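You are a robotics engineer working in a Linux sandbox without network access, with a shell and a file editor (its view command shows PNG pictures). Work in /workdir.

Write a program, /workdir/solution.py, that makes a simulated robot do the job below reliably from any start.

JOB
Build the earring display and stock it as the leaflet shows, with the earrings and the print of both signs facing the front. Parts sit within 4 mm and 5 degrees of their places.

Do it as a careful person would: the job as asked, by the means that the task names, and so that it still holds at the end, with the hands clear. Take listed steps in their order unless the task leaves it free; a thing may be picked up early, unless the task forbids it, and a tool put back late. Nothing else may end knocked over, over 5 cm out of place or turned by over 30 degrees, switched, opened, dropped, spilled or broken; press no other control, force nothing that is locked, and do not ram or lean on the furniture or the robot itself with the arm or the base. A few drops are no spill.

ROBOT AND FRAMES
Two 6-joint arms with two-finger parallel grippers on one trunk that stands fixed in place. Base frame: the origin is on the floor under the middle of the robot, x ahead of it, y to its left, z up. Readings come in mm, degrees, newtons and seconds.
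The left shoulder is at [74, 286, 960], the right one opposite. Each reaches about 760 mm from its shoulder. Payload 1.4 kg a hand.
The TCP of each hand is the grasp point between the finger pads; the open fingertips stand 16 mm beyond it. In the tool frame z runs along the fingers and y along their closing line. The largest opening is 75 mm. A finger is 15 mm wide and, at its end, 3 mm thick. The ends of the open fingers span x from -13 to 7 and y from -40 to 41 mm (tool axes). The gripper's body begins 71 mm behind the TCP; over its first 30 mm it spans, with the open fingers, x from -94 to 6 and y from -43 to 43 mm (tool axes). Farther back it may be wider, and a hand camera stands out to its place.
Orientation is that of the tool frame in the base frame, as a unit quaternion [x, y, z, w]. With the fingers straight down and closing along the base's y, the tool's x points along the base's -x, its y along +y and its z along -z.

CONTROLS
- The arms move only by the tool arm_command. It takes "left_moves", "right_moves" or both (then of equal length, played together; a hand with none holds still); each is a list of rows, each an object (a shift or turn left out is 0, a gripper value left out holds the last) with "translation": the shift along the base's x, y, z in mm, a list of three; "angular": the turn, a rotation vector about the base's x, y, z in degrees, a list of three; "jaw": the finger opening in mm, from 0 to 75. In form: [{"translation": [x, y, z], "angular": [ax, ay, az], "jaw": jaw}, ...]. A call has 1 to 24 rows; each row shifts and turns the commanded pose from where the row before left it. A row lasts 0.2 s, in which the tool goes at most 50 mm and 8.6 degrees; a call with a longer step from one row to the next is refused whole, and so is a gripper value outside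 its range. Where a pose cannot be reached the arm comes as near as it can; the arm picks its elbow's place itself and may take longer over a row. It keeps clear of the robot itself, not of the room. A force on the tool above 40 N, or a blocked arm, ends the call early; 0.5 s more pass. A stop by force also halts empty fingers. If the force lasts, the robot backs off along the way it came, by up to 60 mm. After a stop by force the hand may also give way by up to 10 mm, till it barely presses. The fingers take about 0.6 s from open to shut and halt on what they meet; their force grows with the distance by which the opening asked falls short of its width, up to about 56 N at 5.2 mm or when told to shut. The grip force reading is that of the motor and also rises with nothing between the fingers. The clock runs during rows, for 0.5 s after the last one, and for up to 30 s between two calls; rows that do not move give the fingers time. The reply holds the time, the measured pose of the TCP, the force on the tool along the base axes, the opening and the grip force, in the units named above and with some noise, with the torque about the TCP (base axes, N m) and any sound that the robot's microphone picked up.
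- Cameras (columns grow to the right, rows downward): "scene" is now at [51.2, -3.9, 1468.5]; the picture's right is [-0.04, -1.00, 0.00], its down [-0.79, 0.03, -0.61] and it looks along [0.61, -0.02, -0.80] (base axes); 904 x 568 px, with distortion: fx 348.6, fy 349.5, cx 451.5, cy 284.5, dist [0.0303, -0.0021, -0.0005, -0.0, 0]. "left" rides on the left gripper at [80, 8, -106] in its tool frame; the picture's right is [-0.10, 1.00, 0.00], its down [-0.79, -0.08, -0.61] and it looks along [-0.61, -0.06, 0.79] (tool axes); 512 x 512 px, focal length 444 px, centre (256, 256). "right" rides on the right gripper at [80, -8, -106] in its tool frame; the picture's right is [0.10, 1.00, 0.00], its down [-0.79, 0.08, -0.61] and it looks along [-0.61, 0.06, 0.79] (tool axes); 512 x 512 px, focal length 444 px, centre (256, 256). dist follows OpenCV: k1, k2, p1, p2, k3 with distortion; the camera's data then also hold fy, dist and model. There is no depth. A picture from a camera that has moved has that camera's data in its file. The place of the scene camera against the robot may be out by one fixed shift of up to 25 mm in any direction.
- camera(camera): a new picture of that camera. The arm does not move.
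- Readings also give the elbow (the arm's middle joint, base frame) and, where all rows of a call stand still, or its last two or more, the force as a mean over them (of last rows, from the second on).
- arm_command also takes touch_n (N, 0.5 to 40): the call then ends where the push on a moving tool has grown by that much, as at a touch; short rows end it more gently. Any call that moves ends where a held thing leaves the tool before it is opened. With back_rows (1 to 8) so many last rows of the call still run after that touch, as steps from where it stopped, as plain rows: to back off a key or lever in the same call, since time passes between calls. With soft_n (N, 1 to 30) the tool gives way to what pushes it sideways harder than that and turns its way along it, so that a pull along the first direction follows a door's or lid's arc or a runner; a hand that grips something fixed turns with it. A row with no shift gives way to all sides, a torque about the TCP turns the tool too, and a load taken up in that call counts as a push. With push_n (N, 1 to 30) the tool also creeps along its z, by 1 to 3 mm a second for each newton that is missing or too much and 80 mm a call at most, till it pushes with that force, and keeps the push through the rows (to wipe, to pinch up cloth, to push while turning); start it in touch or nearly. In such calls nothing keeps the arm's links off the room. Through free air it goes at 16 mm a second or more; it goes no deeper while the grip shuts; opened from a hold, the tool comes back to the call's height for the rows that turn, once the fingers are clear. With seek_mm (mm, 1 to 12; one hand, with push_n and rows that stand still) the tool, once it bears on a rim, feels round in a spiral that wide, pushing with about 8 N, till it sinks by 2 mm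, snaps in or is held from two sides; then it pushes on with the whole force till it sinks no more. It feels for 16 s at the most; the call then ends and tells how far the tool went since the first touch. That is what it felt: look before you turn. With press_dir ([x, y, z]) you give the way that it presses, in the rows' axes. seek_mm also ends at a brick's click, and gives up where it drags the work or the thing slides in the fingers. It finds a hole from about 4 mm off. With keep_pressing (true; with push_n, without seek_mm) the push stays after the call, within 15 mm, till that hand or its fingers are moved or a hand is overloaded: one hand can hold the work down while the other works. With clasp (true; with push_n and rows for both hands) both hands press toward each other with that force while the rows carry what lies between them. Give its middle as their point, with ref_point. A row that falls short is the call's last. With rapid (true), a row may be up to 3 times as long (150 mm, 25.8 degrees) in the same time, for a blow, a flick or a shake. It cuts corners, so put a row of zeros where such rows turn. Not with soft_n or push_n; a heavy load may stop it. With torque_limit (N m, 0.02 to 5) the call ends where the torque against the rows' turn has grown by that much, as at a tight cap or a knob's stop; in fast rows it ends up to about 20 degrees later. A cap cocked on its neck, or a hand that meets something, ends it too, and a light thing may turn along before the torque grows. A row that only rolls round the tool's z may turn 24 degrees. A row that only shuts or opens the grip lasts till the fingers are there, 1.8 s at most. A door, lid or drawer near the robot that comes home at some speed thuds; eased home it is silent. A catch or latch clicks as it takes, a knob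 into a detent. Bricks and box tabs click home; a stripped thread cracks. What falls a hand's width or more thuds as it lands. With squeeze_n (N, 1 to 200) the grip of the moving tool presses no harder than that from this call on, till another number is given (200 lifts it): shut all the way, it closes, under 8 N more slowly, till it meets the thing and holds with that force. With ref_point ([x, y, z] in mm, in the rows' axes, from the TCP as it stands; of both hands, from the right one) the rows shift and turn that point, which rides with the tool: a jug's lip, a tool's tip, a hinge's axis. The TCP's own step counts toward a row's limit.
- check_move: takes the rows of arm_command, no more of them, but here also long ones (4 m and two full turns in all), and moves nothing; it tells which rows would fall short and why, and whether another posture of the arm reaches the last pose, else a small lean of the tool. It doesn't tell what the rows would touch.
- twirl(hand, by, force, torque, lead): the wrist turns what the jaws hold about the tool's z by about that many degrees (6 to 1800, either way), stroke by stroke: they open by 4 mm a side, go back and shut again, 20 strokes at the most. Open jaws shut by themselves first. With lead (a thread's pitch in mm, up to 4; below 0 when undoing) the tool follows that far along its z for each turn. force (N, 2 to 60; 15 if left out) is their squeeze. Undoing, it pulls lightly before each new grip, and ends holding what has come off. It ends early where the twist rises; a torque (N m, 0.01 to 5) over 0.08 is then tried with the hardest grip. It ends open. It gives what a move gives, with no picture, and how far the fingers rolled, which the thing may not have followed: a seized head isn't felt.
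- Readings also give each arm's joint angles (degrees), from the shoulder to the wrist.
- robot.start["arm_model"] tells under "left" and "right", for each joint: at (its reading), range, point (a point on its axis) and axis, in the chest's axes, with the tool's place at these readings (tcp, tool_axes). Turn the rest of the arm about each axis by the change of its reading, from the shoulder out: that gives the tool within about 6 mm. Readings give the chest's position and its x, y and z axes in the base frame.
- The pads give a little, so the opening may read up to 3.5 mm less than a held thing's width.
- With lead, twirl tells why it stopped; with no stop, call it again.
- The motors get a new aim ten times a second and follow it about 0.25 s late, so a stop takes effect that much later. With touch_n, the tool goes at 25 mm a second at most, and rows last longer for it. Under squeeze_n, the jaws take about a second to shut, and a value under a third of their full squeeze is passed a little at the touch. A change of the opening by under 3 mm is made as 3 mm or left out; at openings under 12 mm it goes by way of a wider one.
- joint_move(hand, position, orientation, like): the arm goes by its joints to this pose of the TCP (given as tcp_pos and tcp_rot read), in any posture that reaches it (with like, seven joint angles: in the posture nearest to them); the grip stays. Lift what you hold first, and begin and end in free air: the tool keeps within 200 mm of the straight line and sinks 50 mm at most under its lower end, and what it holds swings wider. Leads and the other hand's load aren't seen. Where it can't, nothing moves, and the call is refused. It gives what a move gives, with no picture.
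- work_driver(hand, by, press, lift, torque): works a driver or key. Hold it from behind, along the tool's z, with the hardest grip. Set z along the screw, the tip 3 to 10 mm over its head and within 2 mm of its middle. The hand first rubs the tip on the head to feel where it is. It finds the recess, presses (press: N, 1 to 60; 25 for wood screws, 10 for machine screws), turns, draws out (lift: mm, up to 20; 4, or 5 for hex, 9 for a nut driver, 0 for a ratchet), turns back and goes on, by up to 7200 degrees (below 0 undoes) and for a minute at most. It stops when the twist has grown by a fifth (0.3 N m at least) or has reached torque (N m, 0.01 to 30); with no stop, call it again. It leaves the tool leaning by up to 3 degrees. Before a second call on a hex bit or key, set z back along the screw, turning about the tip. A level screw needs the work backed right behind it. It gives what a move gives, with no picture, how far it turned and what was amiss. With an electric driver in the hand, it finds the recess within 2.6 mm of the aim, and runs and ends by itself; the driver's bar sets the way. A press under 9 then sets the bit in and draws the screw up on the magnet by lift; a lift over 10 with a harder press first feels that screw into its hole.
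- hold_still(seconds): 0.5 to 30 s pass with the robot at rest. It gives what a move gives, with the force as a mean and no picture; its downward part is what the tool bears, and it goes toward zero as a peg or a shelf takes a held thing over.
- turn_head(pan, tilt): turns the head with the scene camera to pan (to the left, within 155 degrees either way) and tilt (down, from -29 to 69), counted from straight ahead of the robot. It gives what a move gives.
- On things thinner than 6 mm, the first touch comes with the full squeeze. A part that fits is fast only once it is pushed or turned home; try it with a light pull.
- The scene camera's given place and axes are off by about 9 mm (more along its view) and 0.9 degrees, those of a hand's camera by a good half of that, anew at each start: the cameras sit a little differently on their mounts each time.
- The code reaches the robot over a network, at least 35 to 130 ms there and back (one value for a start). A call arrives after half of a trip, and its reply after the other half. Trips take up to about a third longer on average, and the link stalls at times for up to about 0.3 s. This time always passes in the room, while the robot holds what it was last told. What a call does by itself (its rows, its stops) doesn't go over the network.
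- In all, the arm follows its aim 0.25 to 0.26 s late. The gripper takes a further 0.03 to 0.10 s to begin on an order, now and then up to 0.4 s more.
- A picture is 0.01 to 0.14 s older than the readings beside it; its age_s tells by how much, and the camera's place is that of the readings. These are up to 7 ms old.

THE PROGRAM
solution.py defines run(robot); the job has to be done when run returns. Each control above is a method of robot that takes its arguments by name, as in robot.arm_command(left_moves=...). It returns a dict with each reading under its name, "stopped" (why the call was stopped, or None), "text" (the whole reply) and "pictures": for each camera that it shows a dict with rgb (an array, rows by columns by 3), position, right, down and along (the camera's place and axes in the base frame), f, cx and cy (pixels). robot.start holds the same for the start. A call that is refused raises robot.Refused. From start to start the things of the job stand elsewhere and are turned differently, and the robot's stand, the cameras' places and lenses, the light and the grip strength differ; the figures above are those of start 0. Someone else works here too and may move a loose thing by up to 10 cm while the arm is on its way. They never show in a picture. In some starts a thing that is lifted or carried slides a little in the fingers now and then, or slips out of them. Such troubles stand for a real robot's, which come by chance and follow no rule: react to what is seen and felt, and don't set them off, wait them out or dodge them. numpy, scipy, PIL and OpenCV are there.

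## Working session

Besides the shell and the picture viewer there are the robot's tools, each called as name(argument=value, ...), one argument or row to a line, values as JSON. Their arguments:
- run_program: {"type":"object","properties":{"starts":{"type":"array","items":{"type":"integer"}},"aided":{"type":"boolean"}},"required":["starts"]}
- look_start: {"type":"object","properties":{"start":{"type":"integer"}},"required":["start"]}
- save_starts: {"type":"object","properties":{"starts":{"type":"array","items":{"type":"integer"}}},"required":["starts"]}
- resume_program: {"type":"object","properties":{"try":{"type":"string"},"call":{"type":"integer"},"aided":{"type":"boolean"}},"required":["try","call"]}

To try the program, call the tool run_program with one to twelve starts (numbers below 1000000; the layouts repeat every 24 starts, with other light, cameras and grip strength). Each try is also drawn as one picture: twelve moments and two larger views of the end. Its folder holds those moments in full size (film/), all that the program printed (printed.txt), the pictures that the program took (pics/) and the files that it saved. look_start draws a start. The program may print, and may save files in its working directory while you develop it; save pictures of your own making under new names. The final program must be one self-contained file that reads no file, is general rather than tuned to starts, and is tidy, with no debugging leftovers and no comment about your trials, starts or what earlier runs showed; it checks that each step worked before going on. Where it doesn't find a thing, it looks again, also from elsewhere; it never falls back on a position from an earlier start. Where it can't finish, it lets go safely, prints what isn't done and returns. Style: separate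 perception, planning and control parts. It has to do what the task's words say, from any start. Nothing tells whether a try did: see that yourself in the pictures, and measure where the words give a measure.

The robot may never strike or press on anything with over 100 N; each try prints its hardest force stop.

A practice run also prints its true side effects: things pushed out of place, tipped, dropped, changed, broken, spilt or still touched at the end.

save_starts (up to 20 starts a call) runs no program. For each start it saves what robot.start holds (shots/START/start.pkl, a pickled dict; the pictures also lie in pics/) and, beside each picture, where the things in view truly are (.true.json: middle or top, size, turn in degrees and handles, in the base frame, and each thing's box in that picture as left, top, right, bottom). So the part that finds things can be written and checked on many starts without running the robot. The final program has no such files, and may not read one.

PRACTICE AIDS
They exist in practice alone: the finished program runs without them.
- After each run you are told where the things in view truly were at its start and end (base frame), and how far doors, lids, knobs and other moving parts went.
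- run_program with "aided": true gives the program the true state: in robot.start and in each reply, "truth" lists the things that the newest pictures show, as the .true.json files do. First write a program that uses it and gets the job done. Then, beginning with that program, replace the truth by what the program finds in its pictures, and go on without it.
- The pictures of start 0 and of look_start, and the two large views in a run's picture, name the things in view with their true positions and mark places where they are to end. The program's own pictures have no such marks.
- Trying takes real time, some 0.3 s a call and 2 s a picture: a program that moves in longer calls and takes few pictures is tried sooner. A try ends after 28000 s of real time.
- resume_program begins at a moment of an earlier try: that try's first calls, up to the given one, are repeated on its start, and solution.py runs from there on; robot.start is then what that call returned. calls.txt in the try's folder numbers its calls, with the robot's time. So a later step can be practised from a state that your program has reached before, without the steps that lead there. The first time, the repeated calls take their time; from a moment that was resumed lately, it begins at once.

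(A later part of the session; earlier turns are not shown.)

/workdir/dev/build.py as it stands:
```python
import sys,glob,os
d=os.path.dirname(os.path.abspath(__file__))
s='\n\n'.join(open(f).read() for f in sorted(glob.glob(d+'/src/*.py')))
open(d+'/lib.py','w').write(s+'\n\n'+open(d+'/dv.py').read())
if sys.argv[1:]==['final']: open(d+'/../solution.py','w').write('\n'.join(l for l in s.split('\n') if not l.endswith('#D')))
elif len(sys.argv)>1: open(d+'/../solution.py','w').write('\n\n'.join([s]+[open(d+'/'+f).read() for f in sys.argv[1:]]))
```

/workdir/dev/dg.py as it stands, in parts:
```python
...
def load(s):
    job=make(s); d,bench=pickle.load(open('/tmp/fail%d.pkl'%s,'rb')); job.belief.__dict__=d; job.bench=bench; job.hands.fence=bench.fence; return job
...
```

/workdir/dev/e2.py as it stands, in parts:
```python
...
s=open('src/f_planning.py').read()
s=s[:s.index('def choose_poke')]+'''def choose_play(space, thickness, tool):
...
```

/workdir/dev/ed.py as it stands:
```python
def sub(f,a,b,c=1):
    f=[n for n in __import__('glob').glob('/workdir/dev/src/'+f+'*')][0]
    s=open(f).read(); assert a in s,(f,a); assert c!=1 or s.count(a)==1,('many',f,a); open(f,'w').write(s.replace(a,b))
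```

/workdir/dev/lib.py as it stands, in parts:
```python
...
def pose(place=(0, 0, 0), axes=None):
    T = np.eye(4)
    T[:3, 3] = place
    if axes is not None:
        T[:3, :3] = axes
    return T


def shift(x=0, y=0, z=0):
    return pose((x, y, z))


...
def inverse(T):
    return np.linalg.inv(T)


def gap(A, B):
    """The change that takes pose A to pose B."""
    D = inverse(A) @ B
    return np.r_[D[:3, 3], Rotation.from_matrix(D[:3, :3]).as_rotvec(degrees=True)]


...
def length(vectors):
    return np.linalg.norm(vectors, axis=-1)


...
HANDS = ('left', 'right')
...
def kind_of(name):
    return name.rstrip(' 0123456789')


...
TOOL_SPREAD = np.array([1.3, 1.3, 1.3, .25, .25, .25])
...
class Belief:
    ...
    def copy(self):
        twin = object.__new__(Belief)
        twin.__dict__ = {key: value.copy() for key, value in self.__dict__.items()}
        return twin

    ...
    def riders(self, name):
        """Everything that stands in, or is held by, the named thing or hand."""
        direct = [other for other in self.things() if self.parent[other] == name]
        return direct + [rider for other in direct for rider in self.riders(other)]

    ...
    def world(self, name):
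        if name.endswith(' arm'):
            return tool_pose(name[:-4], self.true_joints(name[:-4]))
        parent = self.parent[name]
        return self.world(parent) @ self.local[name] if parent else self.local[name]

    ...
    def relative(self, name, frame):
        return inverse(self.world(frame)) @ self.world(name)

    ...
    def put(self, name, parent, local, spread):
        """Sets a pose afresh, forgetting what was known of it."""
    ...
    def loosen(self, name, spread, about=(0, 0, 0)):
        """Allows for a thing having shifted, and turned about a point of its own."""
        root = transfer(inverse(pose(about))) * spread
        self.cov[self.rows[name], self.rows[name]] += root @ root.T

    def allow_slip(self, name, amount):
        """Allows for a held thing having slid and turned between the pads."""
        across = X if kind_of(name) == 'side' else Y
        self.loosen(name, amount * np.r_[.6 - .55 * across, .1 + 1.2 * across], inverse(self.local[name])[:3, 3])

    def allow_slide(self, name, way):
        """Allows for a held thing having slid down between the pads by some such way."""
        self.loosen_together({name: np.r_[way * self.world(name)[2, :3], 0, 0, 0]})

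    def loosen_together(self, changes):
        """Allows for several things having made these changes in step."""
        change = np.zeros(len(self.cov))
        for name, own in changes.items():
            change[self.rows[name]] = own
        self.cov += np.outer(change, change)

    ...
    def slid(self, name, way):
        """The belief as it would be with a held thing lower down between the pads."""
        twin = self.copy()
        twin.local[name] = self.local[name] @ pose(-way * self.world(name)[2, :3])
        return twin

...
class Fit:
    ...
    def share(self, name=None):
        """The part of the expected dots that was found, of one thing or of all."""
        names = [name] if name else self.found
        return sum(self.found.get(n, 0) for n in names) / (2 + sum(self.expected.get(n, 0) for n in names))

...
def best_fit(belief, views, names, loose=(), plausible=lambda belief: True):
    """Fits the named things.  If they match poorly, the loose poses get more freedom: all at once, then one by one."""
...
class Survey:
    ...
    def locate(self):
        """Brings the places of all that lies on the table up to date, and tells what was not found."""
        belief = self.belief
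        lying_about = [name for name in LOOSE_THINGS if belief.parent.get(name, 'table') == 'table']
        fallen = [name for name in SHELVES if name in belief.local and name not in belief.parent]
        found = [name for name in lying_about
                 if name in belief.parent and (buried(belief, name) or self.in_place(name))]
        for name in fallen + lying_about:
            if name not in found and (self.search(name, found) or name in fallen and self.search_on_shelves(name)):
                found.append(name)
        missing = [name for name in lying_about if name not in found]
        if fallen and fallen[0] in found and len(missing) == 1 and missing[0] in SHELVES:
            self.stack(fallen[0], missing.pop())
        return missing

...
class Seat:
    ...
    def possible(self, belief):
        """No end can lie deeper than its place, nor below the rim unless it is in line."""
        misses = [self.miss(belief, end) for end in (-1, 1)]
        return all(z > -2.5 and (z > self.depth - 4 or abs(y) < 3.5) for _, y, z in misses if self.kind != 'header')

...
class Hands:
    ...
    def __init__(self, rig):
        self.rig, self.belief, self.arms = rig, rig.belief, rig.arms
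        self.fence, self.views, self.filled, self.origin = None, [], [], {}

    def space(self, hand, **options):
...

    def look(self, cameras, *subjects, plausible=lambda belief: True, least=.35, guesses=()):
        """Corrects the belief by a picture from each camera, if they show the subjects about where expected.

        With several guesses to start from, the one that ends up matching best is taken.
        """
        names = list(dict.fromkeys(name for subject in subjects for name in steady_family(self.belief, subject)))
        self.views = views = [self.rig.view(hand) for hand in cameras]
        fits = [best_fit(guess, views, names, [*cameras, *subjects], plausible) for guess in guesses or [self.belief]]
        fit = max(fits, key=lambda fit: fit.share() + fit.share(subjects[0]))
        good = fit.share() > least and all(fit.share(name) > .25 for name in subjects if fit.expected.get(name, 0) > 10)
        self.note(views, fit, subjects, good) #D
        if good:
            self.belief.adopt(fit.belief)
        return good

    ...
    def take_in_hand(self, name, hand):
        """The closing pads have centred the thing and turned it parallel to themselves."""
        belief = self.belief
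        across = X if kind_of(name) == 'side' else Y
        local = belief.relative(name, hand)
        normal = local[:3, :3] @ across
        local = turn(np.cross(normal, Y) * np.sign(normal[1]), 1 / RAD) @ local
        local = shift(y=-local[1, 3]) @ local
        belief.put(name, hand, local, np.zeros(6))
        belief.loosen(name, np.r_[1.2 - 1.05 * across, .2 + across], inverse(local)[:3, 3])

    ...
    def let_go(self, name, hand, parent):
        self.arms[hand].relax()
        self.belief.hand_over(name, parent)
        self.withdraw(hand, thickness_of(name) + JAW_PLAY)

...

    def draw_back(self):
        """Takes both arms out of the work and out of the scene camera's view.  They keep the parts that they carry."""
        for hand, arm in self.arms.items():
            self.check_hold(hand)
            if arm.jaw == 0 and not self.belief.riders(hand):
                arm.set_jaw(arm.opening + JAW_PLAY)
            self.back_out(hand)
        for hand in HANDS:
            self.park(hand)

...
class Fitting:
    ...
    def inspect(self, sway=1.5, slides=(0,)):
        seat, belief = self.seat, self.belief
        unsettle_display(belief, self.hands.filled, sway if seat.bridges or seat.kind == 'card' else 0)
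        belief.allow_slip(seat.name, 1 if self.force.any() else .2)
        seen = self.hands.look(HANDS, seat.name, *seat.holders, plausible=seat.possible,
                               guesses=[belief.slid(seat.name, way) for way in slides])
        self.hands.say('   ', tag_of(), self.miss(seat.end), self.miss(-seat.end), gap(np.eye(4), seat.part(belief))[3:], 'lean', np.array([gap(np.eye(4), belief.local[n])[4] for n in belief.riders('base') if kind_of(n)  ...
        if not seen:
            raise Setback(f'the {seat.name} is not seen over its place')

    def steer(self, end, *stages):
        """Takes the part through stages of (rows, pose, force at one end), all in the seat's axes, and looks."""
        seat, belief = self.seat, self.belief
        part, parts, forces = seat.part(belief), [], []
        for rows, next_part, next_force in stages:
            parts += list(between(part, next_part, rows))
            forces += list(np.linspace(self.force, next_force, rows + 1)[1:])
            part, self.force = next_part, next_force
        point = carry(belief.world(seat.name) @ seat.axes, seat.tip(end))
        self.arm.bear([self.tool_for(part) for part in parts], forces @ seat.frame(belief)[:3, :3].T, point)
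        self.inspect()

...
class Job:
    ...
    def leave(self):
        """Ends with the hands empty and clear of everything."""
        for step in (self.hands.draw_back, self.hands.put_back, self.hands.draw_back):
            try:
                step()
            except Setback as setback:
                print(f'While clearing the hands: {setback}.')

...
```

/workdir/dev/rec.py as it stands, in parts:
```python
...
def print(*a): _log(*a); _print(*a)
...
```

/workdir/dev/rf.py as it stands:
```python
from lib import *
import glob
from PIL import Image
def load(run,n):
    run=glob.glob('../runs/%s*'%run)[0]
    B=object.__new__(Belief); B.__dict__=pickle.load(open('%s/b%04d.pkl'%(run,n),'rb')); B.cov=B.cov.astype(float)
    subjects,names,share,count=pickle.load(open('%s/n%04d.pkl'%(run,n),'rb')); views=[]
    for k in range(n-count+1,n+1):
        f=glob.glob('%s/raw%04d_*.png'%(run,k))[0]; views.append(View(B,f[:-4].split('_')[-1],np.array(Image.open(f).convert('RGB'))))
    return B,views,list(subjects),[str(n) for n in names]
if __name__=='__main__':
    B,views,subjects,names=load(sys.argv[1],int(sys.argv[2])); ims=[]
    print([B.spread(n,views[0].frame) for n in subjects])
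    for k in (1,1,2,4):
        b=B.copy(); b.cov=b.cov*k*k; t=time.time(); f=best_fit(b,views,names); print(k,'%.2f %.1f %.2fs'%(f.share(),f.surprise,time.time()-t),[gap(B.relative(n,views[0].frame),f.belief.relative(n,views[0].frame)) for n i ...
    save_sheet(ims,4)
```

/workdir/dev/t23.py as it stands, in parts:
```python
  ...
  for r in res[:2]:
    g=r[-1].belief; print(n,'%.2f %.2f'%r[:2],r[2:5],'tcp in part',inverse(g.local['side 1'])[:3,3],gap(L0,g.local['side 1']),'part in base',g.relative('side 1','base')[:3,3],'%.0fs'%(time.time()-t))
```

```bash
cd /workdir/dev; cat > t24.py <<'E'
from lib import *
log=pickle.load(open('../runs/041_start216/log.pkl','rb'))
for n,name,kw,r in log:
  if n in (171,173):
    rows=kw['left_moves']; print(n, np.cumsum([x.get('translation',[0,0,0]) for x in rows],0).round(0).tolist()); print(r['text'][:900])
from PIL import Image
ims=[np.array(Image.open('../runs/041_start216/fit%04d.jpg'%n)) for n in (172,176)]
cv2.imwrite('/tmp/s.png',np.hstack(ims)[::2,::2,::-1] if 0 else cv2.resize(np.hstack(ims)[:,:,::-1],None,fx=.75,fy=.75))
E
python3 t24.py; sed -n 140,330p src/b_models.py
```

```text
171 [[4.0, 3.0, 21.0], [4.0, 3.0, 26.0], [4.0, 3.0, 31.0], [4.0, 3.0, 36.0], [4.0, 3.0, 41.0], [4.0, 3.0, 47.0]]
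time: 253.4
left_tcp_pos: [731.5, 261.7, 846.5]
left_tcp_rot: [-0.113, 0.851, 0.086, 0.505]
left_force: [0.1, -0.9, -2.6]
left_torque: [-0.04, -0.05, -0.01]
left_opening: 5.5
left_gripper_force: 56.3
left_joint angles: [7.9, 62.6, 0.0, 59.5, -1.4, 111.9, 10.5]
left_elbow: [311.9, 265.0, 1081.0]
right_tcp_pos: [475.7, -219.4, 854.8]
right_tcp_rot: [0.771, -0.542, -0.247, -0.226]
right_force: [-2.4, -0.1, -0.5]
right_torque: [-0.06, -0.01, -0.01]
right_opening: 75.0
right_gripper_force: 0.1
right_joint angles: [1.4, 41.5, 0.0, 79.0, 68.2, 51.8, -111.3]
right_elbow: [255.0, -294.9, 1158.0]
left joints allow a turn about the tool's z of: [130.0, -100.0]
chest position: [-0.1, 0.2, 959.9]
chest axes: [[1.0, 0.0, 0.0], [0.0, 1.0, 0.0], [0.0, 0.0, 1.0]]
head pan, tilt: [-0.1, 54.1]
173 [[-17.0, 1.0, -9.0], [-37.0, -6.0, 21.0], [-49.0, -6.0, 31.0], [-53.0, -5.0, 34.0], [-59.0, -18.0, 33.0], [-78.0, -48.0, 31.0], [-98.0, -76.0, 28.0], [-120.0, -101.0, 25.0], [-143.0, -125.0, 21.0], [-168.0, -145.0, 18.0], [-194.0, -164.0, 14.0], [-220.0, -180.0, 10.0], [-247.0, -193.0, 6.0], [-275.0, -203.0, 2.0], [-287.0, -207.0, 0.0], [-291.0, -208.0, -1.0]]
time: 257.4
left_tcp_pos: [454.1, 77.8, 872.1]
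left_tcp_rot: [0.006, 0.884, 0.046, 0.466]
left_force: [3.7, 1.4, 1.4]
left_torque: [0.41, -0.04, -0.3]
left_opening: 5.2
left_gripper_force: 56.5
left_joint angles: [40.0, 21.1, 0.0, 120.1, -7.2, 126.0, 23.6]
left_elbow: [148.1, 226.1, 1205.8]
right_tcp_pos: [475.8, -219.3, 854.8]
right_tcp_rot: [0.77, -0.543, -0.246, -0.227]
right_force: [-2.8, 0.6, 0.0]
right_torque: [0.0, -0.02, -0.01]
right_opening: 75.0
right_gripper_force: 0.1
right_joint angles: [1.4, 41.6, 0.0, 79.0, 68.2, 51.8, -111.3]
right_elbow: [255.0, -294.9, 1158.0]
left joints allow a turn about the tool's z of: [150.0, -90.0]
chest position: [-0.1, 0.3, 959.9]
chest axes: [[1.0, 0.0, 0.0], [0.0, 1.0, -0.0001], [0.0, 0.0001, 1.0]]
head pan, tilt: [-0.1, 54.1]
def arm_balls(hand, q):
    """Centres and radii of balls that cover the links behind the hand."""
    _, shoulder, elbow, wrist, motor = arm_links(hand, q)
    centres = [motor, *np.linspace(wrist, elbow, 7), *np.linspace(elbow, shoulder, 5)[1:]]
    return np.stack(centres, -2), np.array([46, 45, 36, 36, 38, 40, 44, 52, 44, 44, 46, 55.])


def hand_cloud(tool, opening):
    """Centres and radii of balls that stand for the hand."""
    fingers = np.vstack(finger_pair(FINGER_POINTS, opening))
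    return carry(tool, np.vstack([fingers, HAND_BALLS[:, :3]])), np.r_[np.zeros(len(fingers)), HAND_BALLS[:, 3]]


def arm_cloud(hand, q, opening):
    (points, radii), (links, link_radii) = hand_cloud(tool_pose(hand, q), opening), arm_balls(hand, q)
    return np.concatenate([points, links], -2), np.r_[radii, link_radii]


def hand_hulls(opening):
    """Convex pieces, in tool axes, of the fingers and the palm."""
    rings = [grid((x0, x1), (0, thick), (z,)) for z, x0, x1, thick in FINGER]
    return [PALM] + [hull for a, b in zip(rings, rings[1:]) for hull in finger_pair(np.vstack([a, b]), opening)]


# ======================================================================================
# Models of the parts
# ======================================================================================
# A part's origin is the middle of its underside; x runs to the viewer's right, y to the back.

class Shape:
    """Boxes for clearance and occlusion, and dots along the edges that a camera can see."""

    def __init__(self, boxes, edges):
        self.low, self.high = np.array(boxes, float).transpose(1, 0, 2)
        self.bounds = np.array([self.low.min(0), self.high.max(0)])
        self.middle, self.size = self.bounds.mean(0), self.bounds[1] - self.bounds[0]
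        rows = []
        for number, (a, b, face, other_face, rim) in enumerate(edges):
            if other_face[2] > face[2]:
                face, other_face = other_face, face
            count = max(1, round(length(b - a) / (3 if length(b - a) < 80 else 4.5) - .5))
            rows += [np.r_[point, (b - a) / length(b - a), face, other_face, rim, number]
                     for point in np.linspace(a, b, count + 2)[1:-1]]
        rows = np.reshape(rows, (-1, 14))
        self.points, self.tangent, self.face, self.other_face = np.split(rows[:, :12], 4, axis=1)
        self.rim, self.edge = rows[:, 12] > 0, rows[:, 13].astype(int)

    def hides(self, eye, points):
        ray = (points - eye)[:, None] + 1e-9
        a, b = (self.low - eye) / ray, (self.high - eye) / ray
        enter, leave = np.minimum(a, b).max(2), np.maximum(a, b).min(2)
        return ((enter < leave) & (enter < 1) & (leave > 0)).any(1)

    def footprint(self, pitch=1000):
        ring = grid(*self.bounds.T[:2], (0,))[[0, 1, 3, 2, 0]]
        return np.vstack([dots(a, b, pitch)[1:] for a, b in zip(ring, ring[1:])])

    def distance(self, points):
        beyond = np.maximum(self.low - points[:, None], points[:, None] - self.high)
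        return (length(np.maximum(beyond, 0)) + np.minimum(beyond.max(2), 0)).min(1)


def box_edges(low, high):
    edges, span, axes = [], np.array([low, high], float), np.eye(3)
    for k, a, b in itertools.product(range(3), (0, 1), (0, 1)):
        i, j = (k + 1) % 3, (k + 2) % 3
        ends = span.copy()
        ends[:, i], ends[:, j] = span[a, i], span[b, j]
        edges.append((*ends, axes[i] * (2 * a - 1), axes[j] * (2 * b - 1), False))
    return edges


def rim_edges(middle, width, depth, up=Z):
    edges = []
    for (normal, along, a, b), way in itertools.product(((X, Y, width, depth), (Y, X, depth, width)), (-1, 1)):
        centre = middle + way * normal * a / 2
        edges.append((centre - along * b / 2, centre + along * b / 2, up, -way * normal, True))
    return edges


def block(width, depth, height, slots=()):
    box = (-width / 2, -depth / 2, 0), (width / 2, depth / 2, height)
    rims = [edge for x, y, w, d in slots for edge in rim_edges(np.array([x, y, height]), w, d)]
    return Shape([box], box_edges(*box) + rims)


def plate_edges(outline, half):
    """The edges of a plate; its outline runs clockwise as seen from where 'half', half its thickness, points."""
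    across, ways = half / length(half), np.roll(outline, -1, 0) - outline
    normals = np.cross(across, ways / length(ways)[:, None])
    edges = []
    for k, point in enumerate(outline):
        edges += [(point + way * half, point + ways[k] + way * half, normals[k], way * across, False)
                  for way in (1, -1)]
        if np.cross(ways[k - 1], ways[k]) @ across < 0:
            edges.append((point - half, point + half, normals[k - 1], normals[k], False))
    return edges


SIDE_X, SIDE_Y, PRICE_Y, CARD_X = 85., 17., -80., 37.
STEP_FRONT = (-72, -29.4, 13.1, 53.1)
STEP_TOP = (31.8, 73.8, 115.8)
TENON_Y, TENON_LENGTH, TENON_HEIGHT = (-52, -9.6, 32.8), 14.8, 12.
NOTCH_Y, NOTCH_WIDTH, NOTCH_FLOOR, POST_TOP = 63.3, 6.5, 199.5, 215.
HALVING_WIDTH, HALVING_DEPTH = 8., 12.


def stepped_side():
    outline, boxes = [(-72, 0)], []
    for front, back, top, middle in zip(STEP_FRONT, STEP_FRONT[1:], STEP_TOP, TENON_Y):
        a, b, tip = middle - TENON_LENGTH / 2, middle + TENON_LENGTH / 2, top + TENON_HEIGHT
        outline += [(front, top), (a, top), (a, tip), (b, tip), (b, top), (back, top)]
        boxes += [((-3, front, 0), (3, 72, top)), ((-3, a, top), (3, b, tip))]
    front, a, b = STEP_FRONT[3], NOTCH_Y - NOTCH_WIDTH / 2, NOTCH_Y + NOTCH_WIDTH / 2
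    outline += [(front, POST_TOP), (a, POST_TOP), (a, NOTCH_FLOOR), (b, NOTCH_FLOOR), (b, POST_TOP),
                (72, POST_TOP), (72, 0)]
    boxes += [((-3, front, 0), (3, 72, NOTCH_FLOOR)), ((-3, front, 0), (3, a, POST_TOP)),
              ((-3, b, 0), (3, 72, POST_TOP))]
    return Shape(boxes, plate_edges(np.c_[np.zeros(len(outline)), outline], 3 * X))


def header_sign():
    a, b, outline = SIDE_X - HALVING_WIDTH / 2, SIDE_X + HALVING_WIDTH / 2, []
    for x0, x1 in ((-b, -a), (a, b)):
        outline += [(x0, 0), (x0, HALVING_DEPTH), (x1, HALVING_DEPTH), (x1, 0)]
    outline += [(110, 0), (110, 44), (-110, 44), (-110, 0)]
    boxes = [((x0, -2.5, z), (x1, 2.5, 44))
             for x0, x1, z in ((-110, 110, HALVING_DEPTH), (-110, -b, 0), (-a, a, 0), (b, 110, 0))]
    return Shape(boxes, plate_edges(np.insert(outline, 1, 0, axis=1), 2.5 * Y))


# Slots as (x, y, width, depth).
SLOTS = {'base': [(-SIDE_X, SIDE_Y, 7, 146), (SIDE_X, SIDE_Y, 7, 146), (0, PRICE_Y, 52, 3)],
         'shelf': [(-SIDE_X, 0, 7, 17), (SIDE_X, 0, 7, 17), (-CARD_X, 0, 57, 3), (CARD_X, 0, 57, 3)]}
REST_SLOTS = [*[(x, y, 57, 3) for y in (-105.5, -35.5) for x in (-87, 0, 87)], (0, 35, 52, 3), (0, 105.5, 222, 6)]
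SHAPES = {
    'base': block(230, 200, 20, SLOTS['base']),
    'side': stepped_side(),
    'shelf': block(200, 36, 12, SLOTS['shelf']),
    'card': block(55, 2, 60),
    'price': block(50, 2, 42),
    'header': header_sign(),
    'side rest': block(130, 165, 14),
    'card rest': block(260, 250, 18, REST_SLOTS),
}

# How the parts come: name, rest, and place in that rest.
SUPPLY = [('side 1', 'side rest', shift(-40, 0, 4)), ('side 2', 'side rest', shift(40, 0, 4)),
          *[(f'card {3 * row + column + 1}', 'card rest', shift(87 * (column - 1), 70 * row - 105.5, 4))
            for row in range(2) for column in range(3)],
          ('price', 'card rest', shift(0, 35, 4)), ('header', 'card rest', shift(0, 105.5, 4))]
SIDES = ['side 1', 'side 2']
SHELVES = [f'shelf {k + 1}' for k in range(3)]
CARDS = [f'card {k + 1}' for k in range(6)]
# The leaflet's cards, left and right, from the bottom shelf up.
STOCK = (('pink', 'teal'), ('white', 'pink'), ('teal', 'white'))
SLOT_DEPTH = {'side': 12., 'price': 12., 'card': 9.}
CARD_LEAN = 6.


def kind_of(name):
    return name.rstrip(' 0123456789')


def shape_of(name):
    return SHAPES[kind_of(name)]


def thickness_of(name):
    return shape_of(name).size[:2].min()


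def apart(name, spots, other, other_spot):
    """The widest gap, seen from above, between a thing at many spots and another thing; below zero if they overlap."""
    def one_way(box, visitor, T):
        points = carry(T, shape_of(visitor).footprint())[..., :2]
        return (np.maximum(points.min(-2), -points.max(-2)) - shape_of(box).size[:2] / 2).max(-1)

    return np.maximum(one_way(other, name, inverse(flat(other_spot)) @ flat(spots)),
                      one_way(name, other, flat(spots * (0, 0, -1)) @ flat((other_spot - spots * (1, 1, 0)))))
```

View /tmp/s.png

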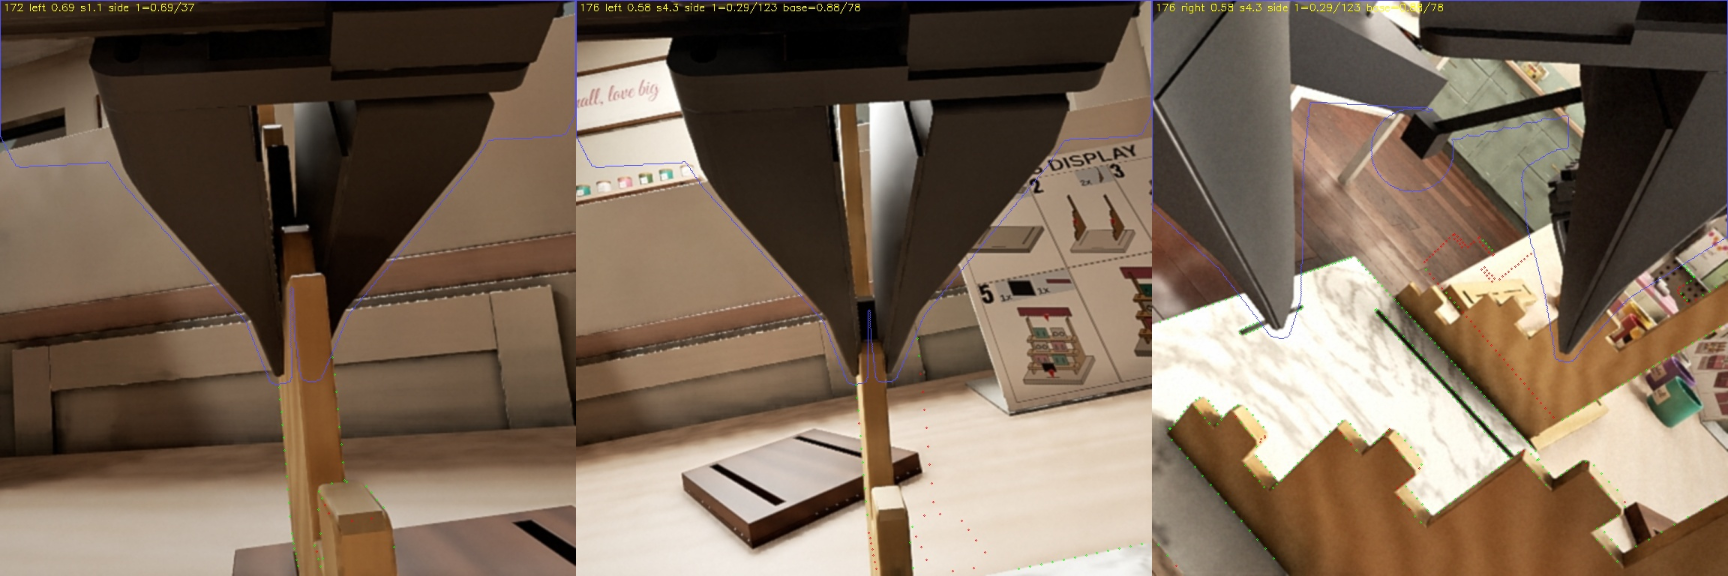

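```bash
cd /workdir/dev; cat > t25.py <<'E'
from lib import *
import rf,glob
# shares of a held side in the fitting looks of all 041 runs
for d in sorted(glob.glob('../runs/041_*')):
  run=os.path.basename(d); out=[]
  for f in sorted(glob.glob(d+'/n0*.pkl')):
    n=int(f[-8:-4]); subjects,names,share,count=pickle.load(open(f,'rb'))
    if count==2 and kind_of(subjects[0])=='side' and len(subjects)>1:
      B,views,subjects,names=rf.load(run,n)
      if B.parent[subjects[0]] in HANDS:
        fit=best_fit(B,views,names,[*HANDS,*subjects]); out.append('%.2f/%d'%(fit.share(subjects[0]),fit.expected.get(subjects[0],0)))
  print(run,' '.join(out),flush=True)
E
time python3 t25.py
```

```text
041_start205 0.72/111 0.72/131 0.77/128 0.76/126 0.78/124 0.77/115 0.68/103 0.72/116 0.71/120 0.70/125 0.71/126 0.70/117
041_start207 0.56/124 0.56/145 0.63/154 0.58/139 0.65/133 0.69/96 0.62/114 0.57/106 0.60/110 0.57/105 0.57/104
041_start210 0.68/130 0.67/124 0.68/120 0.64/117 0.68/116 0.66/120 0.69/92 0.69/122 0.68/127 0.70/125 0.59/116
041_start211 0.73/93 0.75/121 0.74/116 0.73/117 0.76/112 0.74/113 0.72/123 0.76/118 0.75/120 0.75/107 0.68/96
041_start212 0.84/95 0.81/96 0.82/97 0.82/96 0.80/90 0.80/90 0.80/84 0.76/72 0.74/83 0.75/80 0.76/88 0.68/77
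041_start213 0.74/110 0.68/114 0.69/110 0.69/110 0.63/105 0.64/89 0.73/113 0.61/126 0.57/128 0.61/135 0.61/126 0.70/117
041_start214 0.77/98 0.77/107 0.77/103 0.75/97 0.77/95 0.76/83 0.69/117 0.69/128 0.70/127 0.70/138 0.70/118 0.71/125
041_start216 0.77/106 0.73/118 0.73/118 0.73/123 0.72/113 0.73/108 0.76/109 0.30/168 0.24/129 0.47/141 0.31/113 0.32/114 0.31/118 0.38/120 0.32/121 0.36/122 0.36/122 0.37/120 0.33/122 0.34/120 0.30/126 0.41/140 0.41/156 0.38/161 0.24/94
041_start25 0.71/107 0.77/126 0.80/138 0.78/134 0.76/120 0.75/128 0.77/132 0.78/128 0.78/129 0.77/125 0.78/121 0.75/121 0.77/112
041_start41 0.68/160 0.71/175 0.73/177 0.73/176 0.73/177 0.74/176 0.73/167 0.73/167 0.71/163 0.74/134 0.73/150 0.69/160 0.70/159 0.66/149 0.75/141 0.74/148 0.73/146 0.73/145 0.70/136 0.75/122
real	1m29.457s
user	2m54.370s
sys	0m0.842s
```

```bash
cd /workdir/dev; cat > t26.py <<'E'
from lib import *
import rf
B0,_,_,_=rf.load('041_start216',172); L0=B0.local['side 1']
for n in (176,179,188,194,240,258):
  B,views,subjects,names=rf.load('041_start216',n); res=[]; t=time.time()
  B.put('side 1','left',L0,np.zeros(6)); B.loosen('left',2*TOOL_SPREAD)
  for way in range(0,70,10):
    g=B.slid('side 1',way); g.allow_slip('side 1',4); g.allow_slide('side 1',5)
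    f=best_fit(g,views,names,[*HANDS,*subjects]); res.append(f)
  f=max(res,key=lambda f:f.share()+f.share('side 1')); g=f.belief
  print(n,' '.join('%.2f'%f.share('side 1') for f in res),'base %.2f'%f.share('base'),'tcp in part',inverse(g.local['side 1'])[:3,3],gap(L0,g.local['side 1']),'part in base',g.relative('side 1','base')[:3,3],'%.0fs'%(time.time()-t),flush=True)
E
python3 t26.py
```

```text
176 0.28 0.31 0.39 0.59 0.60 0.59 0.59 base 0.87 tcp in part [ -4.83  13.31 118.32] [  3.21   1.56 -50.25   1.68   0.8    0.23] part in base [-122.07   14.57    3.95] 13s
179 0.24 0.28 0.29 0.31 0.61 0.00 0.00 base 0.76 tcp in part [ -4.58   8.97 113.65] [  3.35   9.19 -45.55   3.39   0.65   0.53] part in base [-122.     16.66    4.76] 13s
188 0.49 0.49 0.38 0.50 0.60 0.53 0.59 base 0.80 tcp in part [ -3.87  10.84 119.37] [  1.12   8.14 -51.4    3.63   1.36   0.7 ] part in base [-122.85   20.07    3.04] 16s
194 0.33 0.31 0.32 0.60 0.59 0.58 0.60 base 0.70 tcp in part [ -4.26   4.07 120.61] [  1.43  19.73 -51.99   5.88   1.33   0.85] part in base [-122.62   20.45    4.11] 13s
240 0.25 0.17 0.18 0.19 0.24 0.19 0.18 base 0.80 tcp in part [ 0.51 12.01 55.43] [-0.23  3.37 12.32  4.11 -0.26  0.16] part in base [-106.52   24.04   78.79] 14s
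258 0.28 0.37 0.29 0.27 0.19 0.26 0.17 base 0.81 tcp in part [ -3.29  18.27 114.32] [  1.5   28.6  -46.05  17.61   0.89   0.9 ] part in base [-108.16   22.98    8.89] 15s
```

```bash
cd /workdir/dev; cat ed.py; diff -r src src_041 && echo same
```

```text
def sub(f,a,b,c=1):
    f=[n for n in __import__('glob').glob('/workdir/dev/src/'+f+'*')][0]
    s=open(f).read(); assert a in s,(f,a); assert c!=1 or s.count(a)==1,('many',f,a); open(f,'w').write(s.replace(a,b))
same
```

```bash
cd /workdir/dev; cat > /tmp/e.py <<'E'
from ed import sub
sub('b_m','''def apart(name, spots''','''def thin_axis(name):
    return X if kind_of(name) == 'side' else Y


def apart(name, spots''')
sub('c_b','''        across = X if kind_of(name) == 'side' else Y
        self.loosen(name, amount''','''        across = thin_axis(name)
        self.loosen(name, amount''')
sub('c_b','''    def allow_slide(self, name, way):
        """Allows for a held thing having slid down between the pads by some such way."""
        self.loosen_together({name: np.r_[way * self.world(name)[2, :3], 0, 0, 0]})
''','''    def downhill(self, name):
        """The way in which a held thing slides between the pads, in its own axes."""
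        return -self.world(name)[2, :3] * (1 - thin_axis(name))

    def allow_slide(self, name, way):
        """Allows for a held thing having slid down between the pads by some such way."""
        self.loosen_together({name: np.r_[way * self.downhill(name), 0, 0, 0]})
''')
sub('c_b','''pose(-way * self.world(name)[2, :3])''','''pose(way * self.downhill(name))''')
sub('h_s','''        self.fence, self.views, self.filled, self.origin = None, [], [], {}
''','''        self.fence, self.views, self.match = None, [], 0
        self.filled, self.origin, self.first_hold = [], {}, {}
''')
sub('h_s','''least=.35, guesses=()):''','''least=.35, each=.25, guesses=()):''')
sub('h_s','''        good = fit.share() > least and all(fit.share(name) > .25 for name in subjects if fit.expected.get(name, 0) > 10)
''','''        self.match, shown = fit.share(subjects[0]), [name for name in subjects if fit.expected.get(name, 0) > 10]
        good = fit.share() > least and all(fit.share(name) > each for name in shown)
''')
sub('h_s','''        belief = self.belief
        across = X if kind_of(name) == 'side' else Y
        local = belief.relative(name, hand)
''','''        belief, across = self.belief, thin_axis(name)
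        local = belief.relative(name, hand)
''')
sub('h_s','''        local = shift(y=-local[1, 3]) @ local
        belief.put(name, hand, local, np.zeros(6))
''','''        self.first_hold[name] = local = shift(y=-local[1, 3]) @ local
        belief.put(name, hand, local, np.zeros(6))
''')
sub('h_s','''        belief.allow_slip(seat.name, 1 if self.force.any() else .2)
        seen = self.hands.look(HANDS, seat.name, *seat.holders, plausible=seat.possible,
                               guesses=[belief.slid(seat.name, way) for way in slides])
''','''        belief.allow_slip(seat.name, 1 if self.force.any() else .2)
        prior = belief.copy()
        seen = self.hands.look(HANDS, seat.name, *seat.holders, plausible=seat.possible,
                               guesses=[belief.slid(seat.name, way) for way in slides])
        if seat.kind == 'side' and self.hands.match < .5 and self.seek_lower(prior):
            seen = seat.possible(belief)
''')
sub('h_s','''    def steer(self, end, *stages):''','''    def seek_lower(self, prior):
        """A tall part can slide down a long way and stay in the fingers, even until it runs aground."""
        seat, hands = self.seat, self.hands
        prior.put(seat.name, self.hand, hands.first_hold[seat.name], np.zeros(6))
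        prior.loosen(self.hand, 2.5 * TOOL_SPREAD)
        guesses = [prior.slid(seat.name, way) for way in range(0, 80, 10)]
        for guess in guesses:
            guess.allow_slip(seat.name, 4)
            guess.allow_slide(seat.name, 5)
        hands.say('    SEEK', hands.match) #D
        return hands.look(HANDS, seat.name, *seat.holders, each=max(.5, hands.match + .1), guesses=guesses)

    def steer(self, end, *stages):''')
sub('h_s','''    def draw_back(self):''','''    def release(self):
        """Lets go of a part that has come to rest on something just short of its old place."""
        for hand in HANDS:
            for name in self.belief.riders(hand):
                parent, place = self.origin[name]
                if length(gap(place, self.belief.relative(name, parent))[:3]) < 80:
                    self.let_go(name, hand, 'table')

    def draw_back(self):''')
sub('j_j','''(self.hands.draw_back, self.hands.put_back, self.hands.draw_back)''','''(self.hands.draw_back, self.hands.put_back, self.hands.release, self.hands.draw_back)''')
E
python3 /tmp/e.py 2>&1 || PYTHONPATH=. python3 /tmp/e.py; python3 build.py; sed -i 's/2\*TOOL_SPREAD/2.5*TOOL_SPREAD/; s/range(0,70,10)/range(0,80,10)/' t26.py; python3 t26.py
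```

```text
Traceback (most recent call last):
  File "/tmp/e.py", line 1, in <module>
    from ed import sub
ModuleNotFoundError: No module named 'ed'
176 0.27 0.25 0.67 0.70 0.65 0.71 0.72 0.69 base 0.88 tcp in part [ -0.02   9.98 121.42] [ -1.09   6.14 -53.24   2.23   0.48  -0.72] part in base [-121.56   14.43    4.03] 10s
179 0.25 0.23 0.26 0.74 0.71 0.73 0.71 0.70 base 0.87 tcp in part [  0.09  10.   121.4 ] [ -2.39   6.05 -53.2    2.2    1.04  -0.63] part in base [-122.15   16.61    4.61] 11s
188 0.56 0.68 0.66 0.31 0.67 0.69 0.70 0.70 base 0.81 tcp in part [  0.07   8.51 123.32] [ -1.35  13.18 -55.12   4.78   0.58  -0.6 ] part in base [-122.65   20.02    2.84] 13s
194 0.55 0.31 0.34 0.32 0.67 0.67 0.69 0.70 base 0.81 tcp in part [  0.1    8.17 123.48] [ -1.95  13.68 -55.24   4.85   0.84  -0.73] part in base [-122.51   20.46    4.07] 12s
240 0.17 0.17 0.19 0.14 0.22 0.00 0.00 0.00 base 0.84 tcp in part [-0.04  6.47 80.65] [  0.26   0.33 -11.68  -3.26  -0.17  -0.12] part in base [-103.66   14.17   48.61] 17s
258 0.25 0.23 0.21 0.26 0.27 0.21 0.00 0.00 base 0.82 tcp in part [ 0.04  1.22 91.63] [ -0.55  12.18 -23.16   1.27   0.31   0.05] part in base [-106.43   13.44   37.08] 18s
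```

```bash
cd /workdir/dev; cat all2.sh; cat fake2.py; cat src/e_survey.py
```

```text
export OMP_NUM_THREADS=1 OPENBLAS_NUM_THREADS=1
n=$#; a=(); b=(); i=0; for s in "$@"; do if (( i%2 )); then b+=($s); else a+=($s); fi; i=$((i+1)); done
python3 fake2.py ${a[@]} > /tmp/a.txt 2>&1 & python3 fake2.py ${b[@]} > /tmp/b.txt 2>&1; wait; cat /tmp/a.txt /tmp/b.txt | sort -n
# kinematic dry run on the real surveys; ARGS: layout[:seed] ...
import sys
args=sys.argv[1:]; sys.argv=sys.argv[:1]
from fake import *
import bn, fake
SV=pickle.load(open('surveys.pkl','rb'))
def make2(s,seed):
    g=np.random.default_rng(seed); B,S=bn.survey_of(*SV[s][seed%len(SV[s])-1]); rig=object.__new__(Rig); rig.belief=B; rig.robot=FakeRobot(); rig.grip_force={h:0. for h in HANDS}; rig.tool_reading={}
    bench=S.bench(); col=S.card_colours()
    for h in HANDS: B.opening[h]=75; B.read[h]=B.as_read(h,PARKED[h]); rig.tool_reading[h]=np.eye(4)
    if seed:
        d=np.r_[g.normal(0,7),g.normal(0,5),0]; bench.front+=d[0]+g.normal(0,2)
        for n in B.things():
            if B.parent[n]=='table': B.local[n]=pose(d)@B.local[n]
    if seed>=10:
        n=g.choice(['base']+SHELVES)
        for _ in range(300):
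            a=g.uniform(0,7); sp=B.spot(n)+np.r_[g.uniform(50,100)*np.array([np.cos(a),np.sin(a)]),0]
            if bench.room(carry(flat(sp),shape_of(n).footprint(25))).min()>0 and all(apart(n,sp,o,B.spot(o))>5 for o in LOOSE_THINGS if o!=n): LOG.append('moved %s %s'%(n,(sp-B.spot(n))[:2].round())); B.local[n]=flat(sp); break
    rig.arms={h:Arm(rig,h) for h in HANDS}
    job=object.__new__(Job); job.rig=rig; job.belief=B; job.hands=Hands(rig); job.sliding=Sliding(job.hands); job.bench=bench; job.hands.fence=bench.fence; job.drawn=False; job.rest_home=None
    return job,col,g
for a in args:
    s,seed=[int(x) for x in (a+':0').split(':')[:2]]
    LOG.clear(); t=time.time(); job,col,g=make2(s,seed); B=job.belief
    try:
        job.place_base(seats_in_order(B,col))
        if seed: B.local['base']=flat(B.spot('base')+g.normal(0,1,3)*(6,5,2)+(3,0,0)); job.workplace=B.spot('base')
        job.seats=seats_in_order(B,col)
        for seat in job.seats: job.install(seat)
        job.return_rest(); job.leaning_cards()
        for c in CARDS: B.local[c]=upright(B,c,6)
        for c in CARDS: job.stand_up(c)
        for h in HANDS: job.hands.park(h)
    except Setback as e: LOG.append('FAIL '+str(e)); pickle.dump((B.__dict__,job.bench),open('/tmp/fail%d_%d.pkl'%(s,seed),'wb'))
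    print(a,' '.join(LOG),'t%.0f'%(time.time()-t),flush=True)
# ======================================================================================
# Perception: surveying the table with the scene camera
# ======================================================================================

GRAIN = 2.
MAP_CORNER, MAP_SHAPE = np.array([900., 700.]), (350, 700)
LOOSE_THINGS = ['card rest', 'side rest', 'base', *SHELVES]
ASLANT = np.array([0, 0, 2.5, 3, 1.5, 0])


def map_places(cells):
    return MAP_CORNER - GRAIN * cells


def map_cells(points):
    return (MAP_CORNER - points[..., :2]) / GRAIN


def whole_cells(points):
    return map_cells(np.array(points)).astype(int).clip(0, np.subtract(MAP_SHAPE, 1))


def play_in_rest(name):
    return np.array([.3, .6, .1, .1, .6, .2] if kind_of(name) == 'side' else [.6, .3, .1, 1.5, .1, .4])


def loose_shelves(belief):
    """The shelves that lie about, the uppermost first."""
    return sorted([name for name in SHELVES if belief.parent.get(name) == 'table'],
                  key=lambda name: not raised(belief, name))


def raised(belief, name):
    return belief.local[name][2, 3] > SHAPES['shelf'].size[2] / 3


def buried(belief, name):
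    return any(raised(belief, other) and apart(name, belief.spot(name), other, belief.spot(other)) < 0
               for other in loose_shelves(belief) if other != name)


def stencil(kind):
    """A filter that answers to a thing seen from above: to its dark slots, or to a rest's dark outline."""
    shape = SHAPES[kind]
    steps = GRAIN * np.arange(-(length(shape.size) // (2 * GRAIN) + 8), length(shape.size) // (2 * GRAIN) + 9)

    def box(x, y, width, depth, grown=0):
        across, along = (np.clip((size / 2 + grown - np.abs(steps + middle)) / GRAIN + .5, 0, 1)
                         for middle, size in ((x, width), (y, depth)))
        return np.outer(across, along)

    whole = (0, 0, *shape.size[:2])
    if kind in SLOTS:
        dark = sum(box(*slot) / np.sqrt(box(*slot).sum()) for slot in SLOTS[kind])
        light = box(*whole, -3) - sum(box(*slot, 4) for slot in SLOTS[kind]).clip(0, 1)
        return (dark / dark.sum() - 1.5 * light / light.sum()).astype(np.float32)
    dark, light = box(*whole) - box(*whole, -10), box(*whole, 12) - box(*whole)
    return (dark / dark.sum() - light / light.sum()).astype(np.float32)


class Survey:
    """One picture of the scene camera, and a map of the table made from it."""

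    def __init__(self, belief, picture):
        self.belief = belief
        head = pose(picture['position'], np.c_[picture['right'], picture['down'], picture['along']])
        head[:3, :3] = Rotation.from_matrix(head[:3, :3]).as_matrix()
        belief.loosen('scene camera', SCENE_SPREAD * min(.3, .05 + length(gap(belief.local['head'], head)[3:]) / 60))
        belief.local['head'] = head
        focal, centre, rgb = picture['f'], (picture['cx'], picture['cy']), np.ascontiguousarray(picture['rgb'])
        lens, plain = (np.array([[focal, 0, centre[0]], [0, fy, centre[1]], [0, 0, 1]])
                       for fy in (picture.get('fy', focal), focal))
        rgb = cv2.undistort(rgb, lens, np.array(picture.get('dist', np.zeros(5)), float), None, plain)
        self.view = View(belief, 'scene', rgb, focal, centre, rgb.shape[1::-1])

    def colours_at(self, points):
        return sample(self.view.image, self.view.project(carry(inverse(self.belief.world(self.view.frame)), points)))

    def from_above(self, height):
        """The logarithm of each colour, mapped for a plane at a height over the table."""
        places = map_places(np.moveaxis(np.indices(MAP_SHAPE), 0, -1))
        level = np.full(MAP_SHAPE, self.belief.world('table')[2, 3] + height)
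        return np.log(15 + self.colours_at(np.dstack([places, level])))

    def proposals(self, kind, count, height=0):
        """The spots that look most like a kind of thing that lies at a height over the table."""
        light = self.from_above(height + SHAPES[kind].size[2] * (1 if kind in SLOTS else .5))[..., 1]
        if kind in SLOTS:
            feature = cv2.morphologyEx(light, cv2.MORPH_BLACKHAT, np.ones((7, 7), np.uint8)).clip(0, .35)
        else:
            feature = (np.percentile(light, 75) - light).clip(.35, .9).astype(np.float32)
        pattern = cv2.GaussianBlur(stencil(kind), (0, 0), .8)
        yaws = np.arange(0, 360 if kind == 'base' else 180, 2.5)
        middle = (len(pattern) - 1) / 2
        turned = (cv2.warpAffine(pattern, cv2.getRotationMatrix2D((middle, middle), yaw, 1), pattern.shape)
                  for yaw in yaws)
        scores = np.array([cv2.filter2D(feature, -1, kernel, borderType=cv2.BORDER_REPLICATE) for kernel in turned])
        best, spots = scores.max(0), []
        for _ in range(count):
            cell = np.array(np.unravel_index(best.argmax(), MAP_SHAPE))
            spots.append(np.r_[map_places(cell), yaws[scores[:, cell[0], cell[1]].argmax()]])
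            cv2.circle(best, cell[::-1].tolist(), 12, -9., -1)
        return spots

    def fit(self, belief, name):
        names = belief.family(name)
        return Fit(belief, lambda guess: dots_of_things(guess, [self.view], names))

    def in_place(self, name):
        """Whether a thing still is about where it was last seen."""
        trial = self.belief.copy()
        trial.loosen(name, lying(2, .7))
        return self.fit(trial, name).share() > .45

    def guesses(self, name, spot):
        """Beliefs with a thing at a spot, each way round that looks alike from above."""
        for spin in {'shelf': [0], 'card rest': [0, 90, 180, 270]}.get(kind_of(name), [0, 180]):
            guess = self.belief.copy()
            guess.sighted(name, flat(spot + (0, 0, spin)), self.view.frame)
            guess.loosen(name, lying(6, 3) * (kind_of(name) not in SLOTS))
            for part, rest, place in SUPPLY:
                if rest == name and name not in self.belief.parent:
                    guess.put(part, rest, place, play_in_rest(part))
            yield guess

    def search(self, name, others):
        """Looks for a thing all over the table, where none of the others is."""
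        belief, fits = self.belief, []
        if name in belief.parent and belief.riders(name):
            fits += [self.fit(loosened(belief, [name], freedom), name) for freedom in (8, 25)]
        spots = [spot for spot in self.proposals(kind_of(name), 20)
                 if all(apart(name, spot, other, belief.spot(other)) > -8 for other in others)]
        for spot in spots[:12]:
            if all(fit.share() < .58 for fit in fits):
                fits += [self.fit(guess, name) for guess in self.guesses(name, spot)]
        return self.take_best(name, fits, .48)

    def search_on_shelves(self, name):
        """Looks for a fallen shelf on top of the loose ones, where it may lie aslant."""
        belief, height, fits = self.belief, SHAPES['shelf'].size[2], []
        below = [(other, belief.spot(other)) for other in loose_shelves(belief)]
        for spot in self.proposals('shelf', 10, height):
            overlaps = any(apart(name, spot, *other) < 0 for other in below)
            if overlaps and all(abs(wrap(spot[2] - there[2], 180)) > 4 or apart(name, spot, other, there) > -26
                                for other, there in below):
                guess = belief.copy()
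                guess.sighted(name, flat(spot, height), self.view.frame, ASLANT)
                fits.append(self.fit(guess, name))
        return self.take_best(name, fits, .52)

    def take_best(self, name, fits, least):
        best = max(fits, key=Fit.share, default=None)
        self.note(name, best, fits) #D
        if best is None or best.share() < least:
            return False
        self.belief.adopt(best.belief)
        self.belief.loosen(name, lying(2, .7))
        return True

    def locate(self):
        """Brings the places of all that lies on the table up to date, and tells what was not found."""
        belief = self.belief
        lying_about = [name for name in LOOSE_THINGS if belief.parent.get(name, 'table') == 'table']
        fallen = [name for name in SHELVES if name in belief.local and name not in belief.parent]
        found = [name for name in lying_about
                 if name in belief.parent and (buried(belief, name) or self.in_place(name))]
        for name in fallen + lying_about:
            if name not in found and (self.search(name, found) or name in fallen and self.search_on_shelves(name)):
                found.append(name)
        missing = [name for name in lying_about if name not in found]
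        if fallen and fallen[0] in found and len(missing) == 1 and missing[0] in SHELVES:
            self.stack(fallen[0], missing.pop())
        return missing

    def stack(self, upper, lower):
        """A shelf that is not to be seen since another one fell lies under that one."""
        spot = self.belief.spot(upper)
        self.belief.put(lower, 'table', flat(spot), lying(10, 6))
        self.belief.local[upper] = flat(spot, SHAPES['shelf'].size[2])
        self.belief.loosen(upper, lying(6, 0) + 2 * ASLANT)

    def card_colours(self):
        """The two greenest cards are teal, the two reddest pink."""
        face = grid(np.arange(-22, 23, 4), (-1,), np.arange(24, 57, 4))
        colours = self.colours_at(np.array([carry(self.belief.world(card), face) for card in CARDS]))
        redness = np.median(np.log((colours[..., 0] + 15) / (colours[..., 1] + 15)), axis=1)
        return {CARDS[k]: ('teal', 'white', 'pink')[rank // 2] for rank, k in enumerate(redness.argsort())}

    def covered_by(self, name):
        """The cells of the map that a thing hides or shades."""
        eye, top = self.belief.world(self.view.frame)[:3, 3], self.belief.world('table')[2, 3]
        corners = carry(self.belief.world(name), grid(*(shape_of(name).bounds + np.outer((-1, 1), (15, 25, 0))).T))
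        cells = map_cells(eye + (corners - eye) * (eye[2] - top) / (eye[2] - corners[:, 2:]))
        outline = cv2.convexHull(cells[:, ::-1].astype(np.int32))
        return cv2.fillConvexPoly(np.zeros(MAP_SHAPE, np.uint8), outline, 1) > 0

    def bench(self):
        belief, logs = self.belief, self.from_above(0)
        points = np.vstack([carry(belief.world(name), grid(*shape_of(name).bounds.T)) for name in belief.things()])
        (front, right, _), (back, left, _) = points.min(0), points.max(0)
        (first_row, first), (_, last) = whole_cells([[front + 15, left], [front, right]])
        # The light drops most at the lower rim of the table's front edge.
        light = np.median(logs.mean(2)[first_row:, first:last], axis=1)
        edge = map_places(first_row + 3 + (light[:-6] - light[6:]).argmax())[0] + 12
        smooth = cv2.GaussianBlur(logs, (0, 0), 1)
        busy = np.hypot(*np.gradient(smooth, axis=(0, 1))).max(2) > .045
        for name in belief.things():
            busy &= ~self.covered_by(name)
        (far_row, beside), (near_row, _) = whole_cells([[back - 30, left + 25], [edge + 15, 0]])
        left += 25 + GRAIN * np.argmax(np.r_[busy[far_row:near_row, beside::-1].sum(0) > 3, True])
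        return Bench(min(edge, front), back, left, right, belief.world('table')[2, 3], busy)


class Bench:
    """The patch of table that the job's things take up.  All that lies beyond it is to be left alone."""

    def __init__(self, front, back, left, right, top, busy):
        self.front, self.back, self.left, self.right = front, back, left, right
        self.free = GRAIN * cv2.distanceTransform((~busy).astype(np.uint8), cv2.DIST_L2, 3)
        self.fence = Shape([((back + 25, -2000, 0), (2000, 2000, 2000)), ((290, -2000, 0), (2000, right - 105, 1300)),
                            ((330, self.left, 0), (2000, 2000, top + 90))], [])

    def beyond_front(self, points):
        return self.front - points[..., 0]

    def room(self, points):
        """How far points are from the end of the bare table."""
        rows, columns = np.moveaxis(whole_cells(points), -1, 0)
        return np.min([self.free[rows, columns] - 2, -self.beyond_front(points), self.back - points[..., 0],
                       self.left - points[..., 1], points[..., 1] - self.right], axis=0)
```

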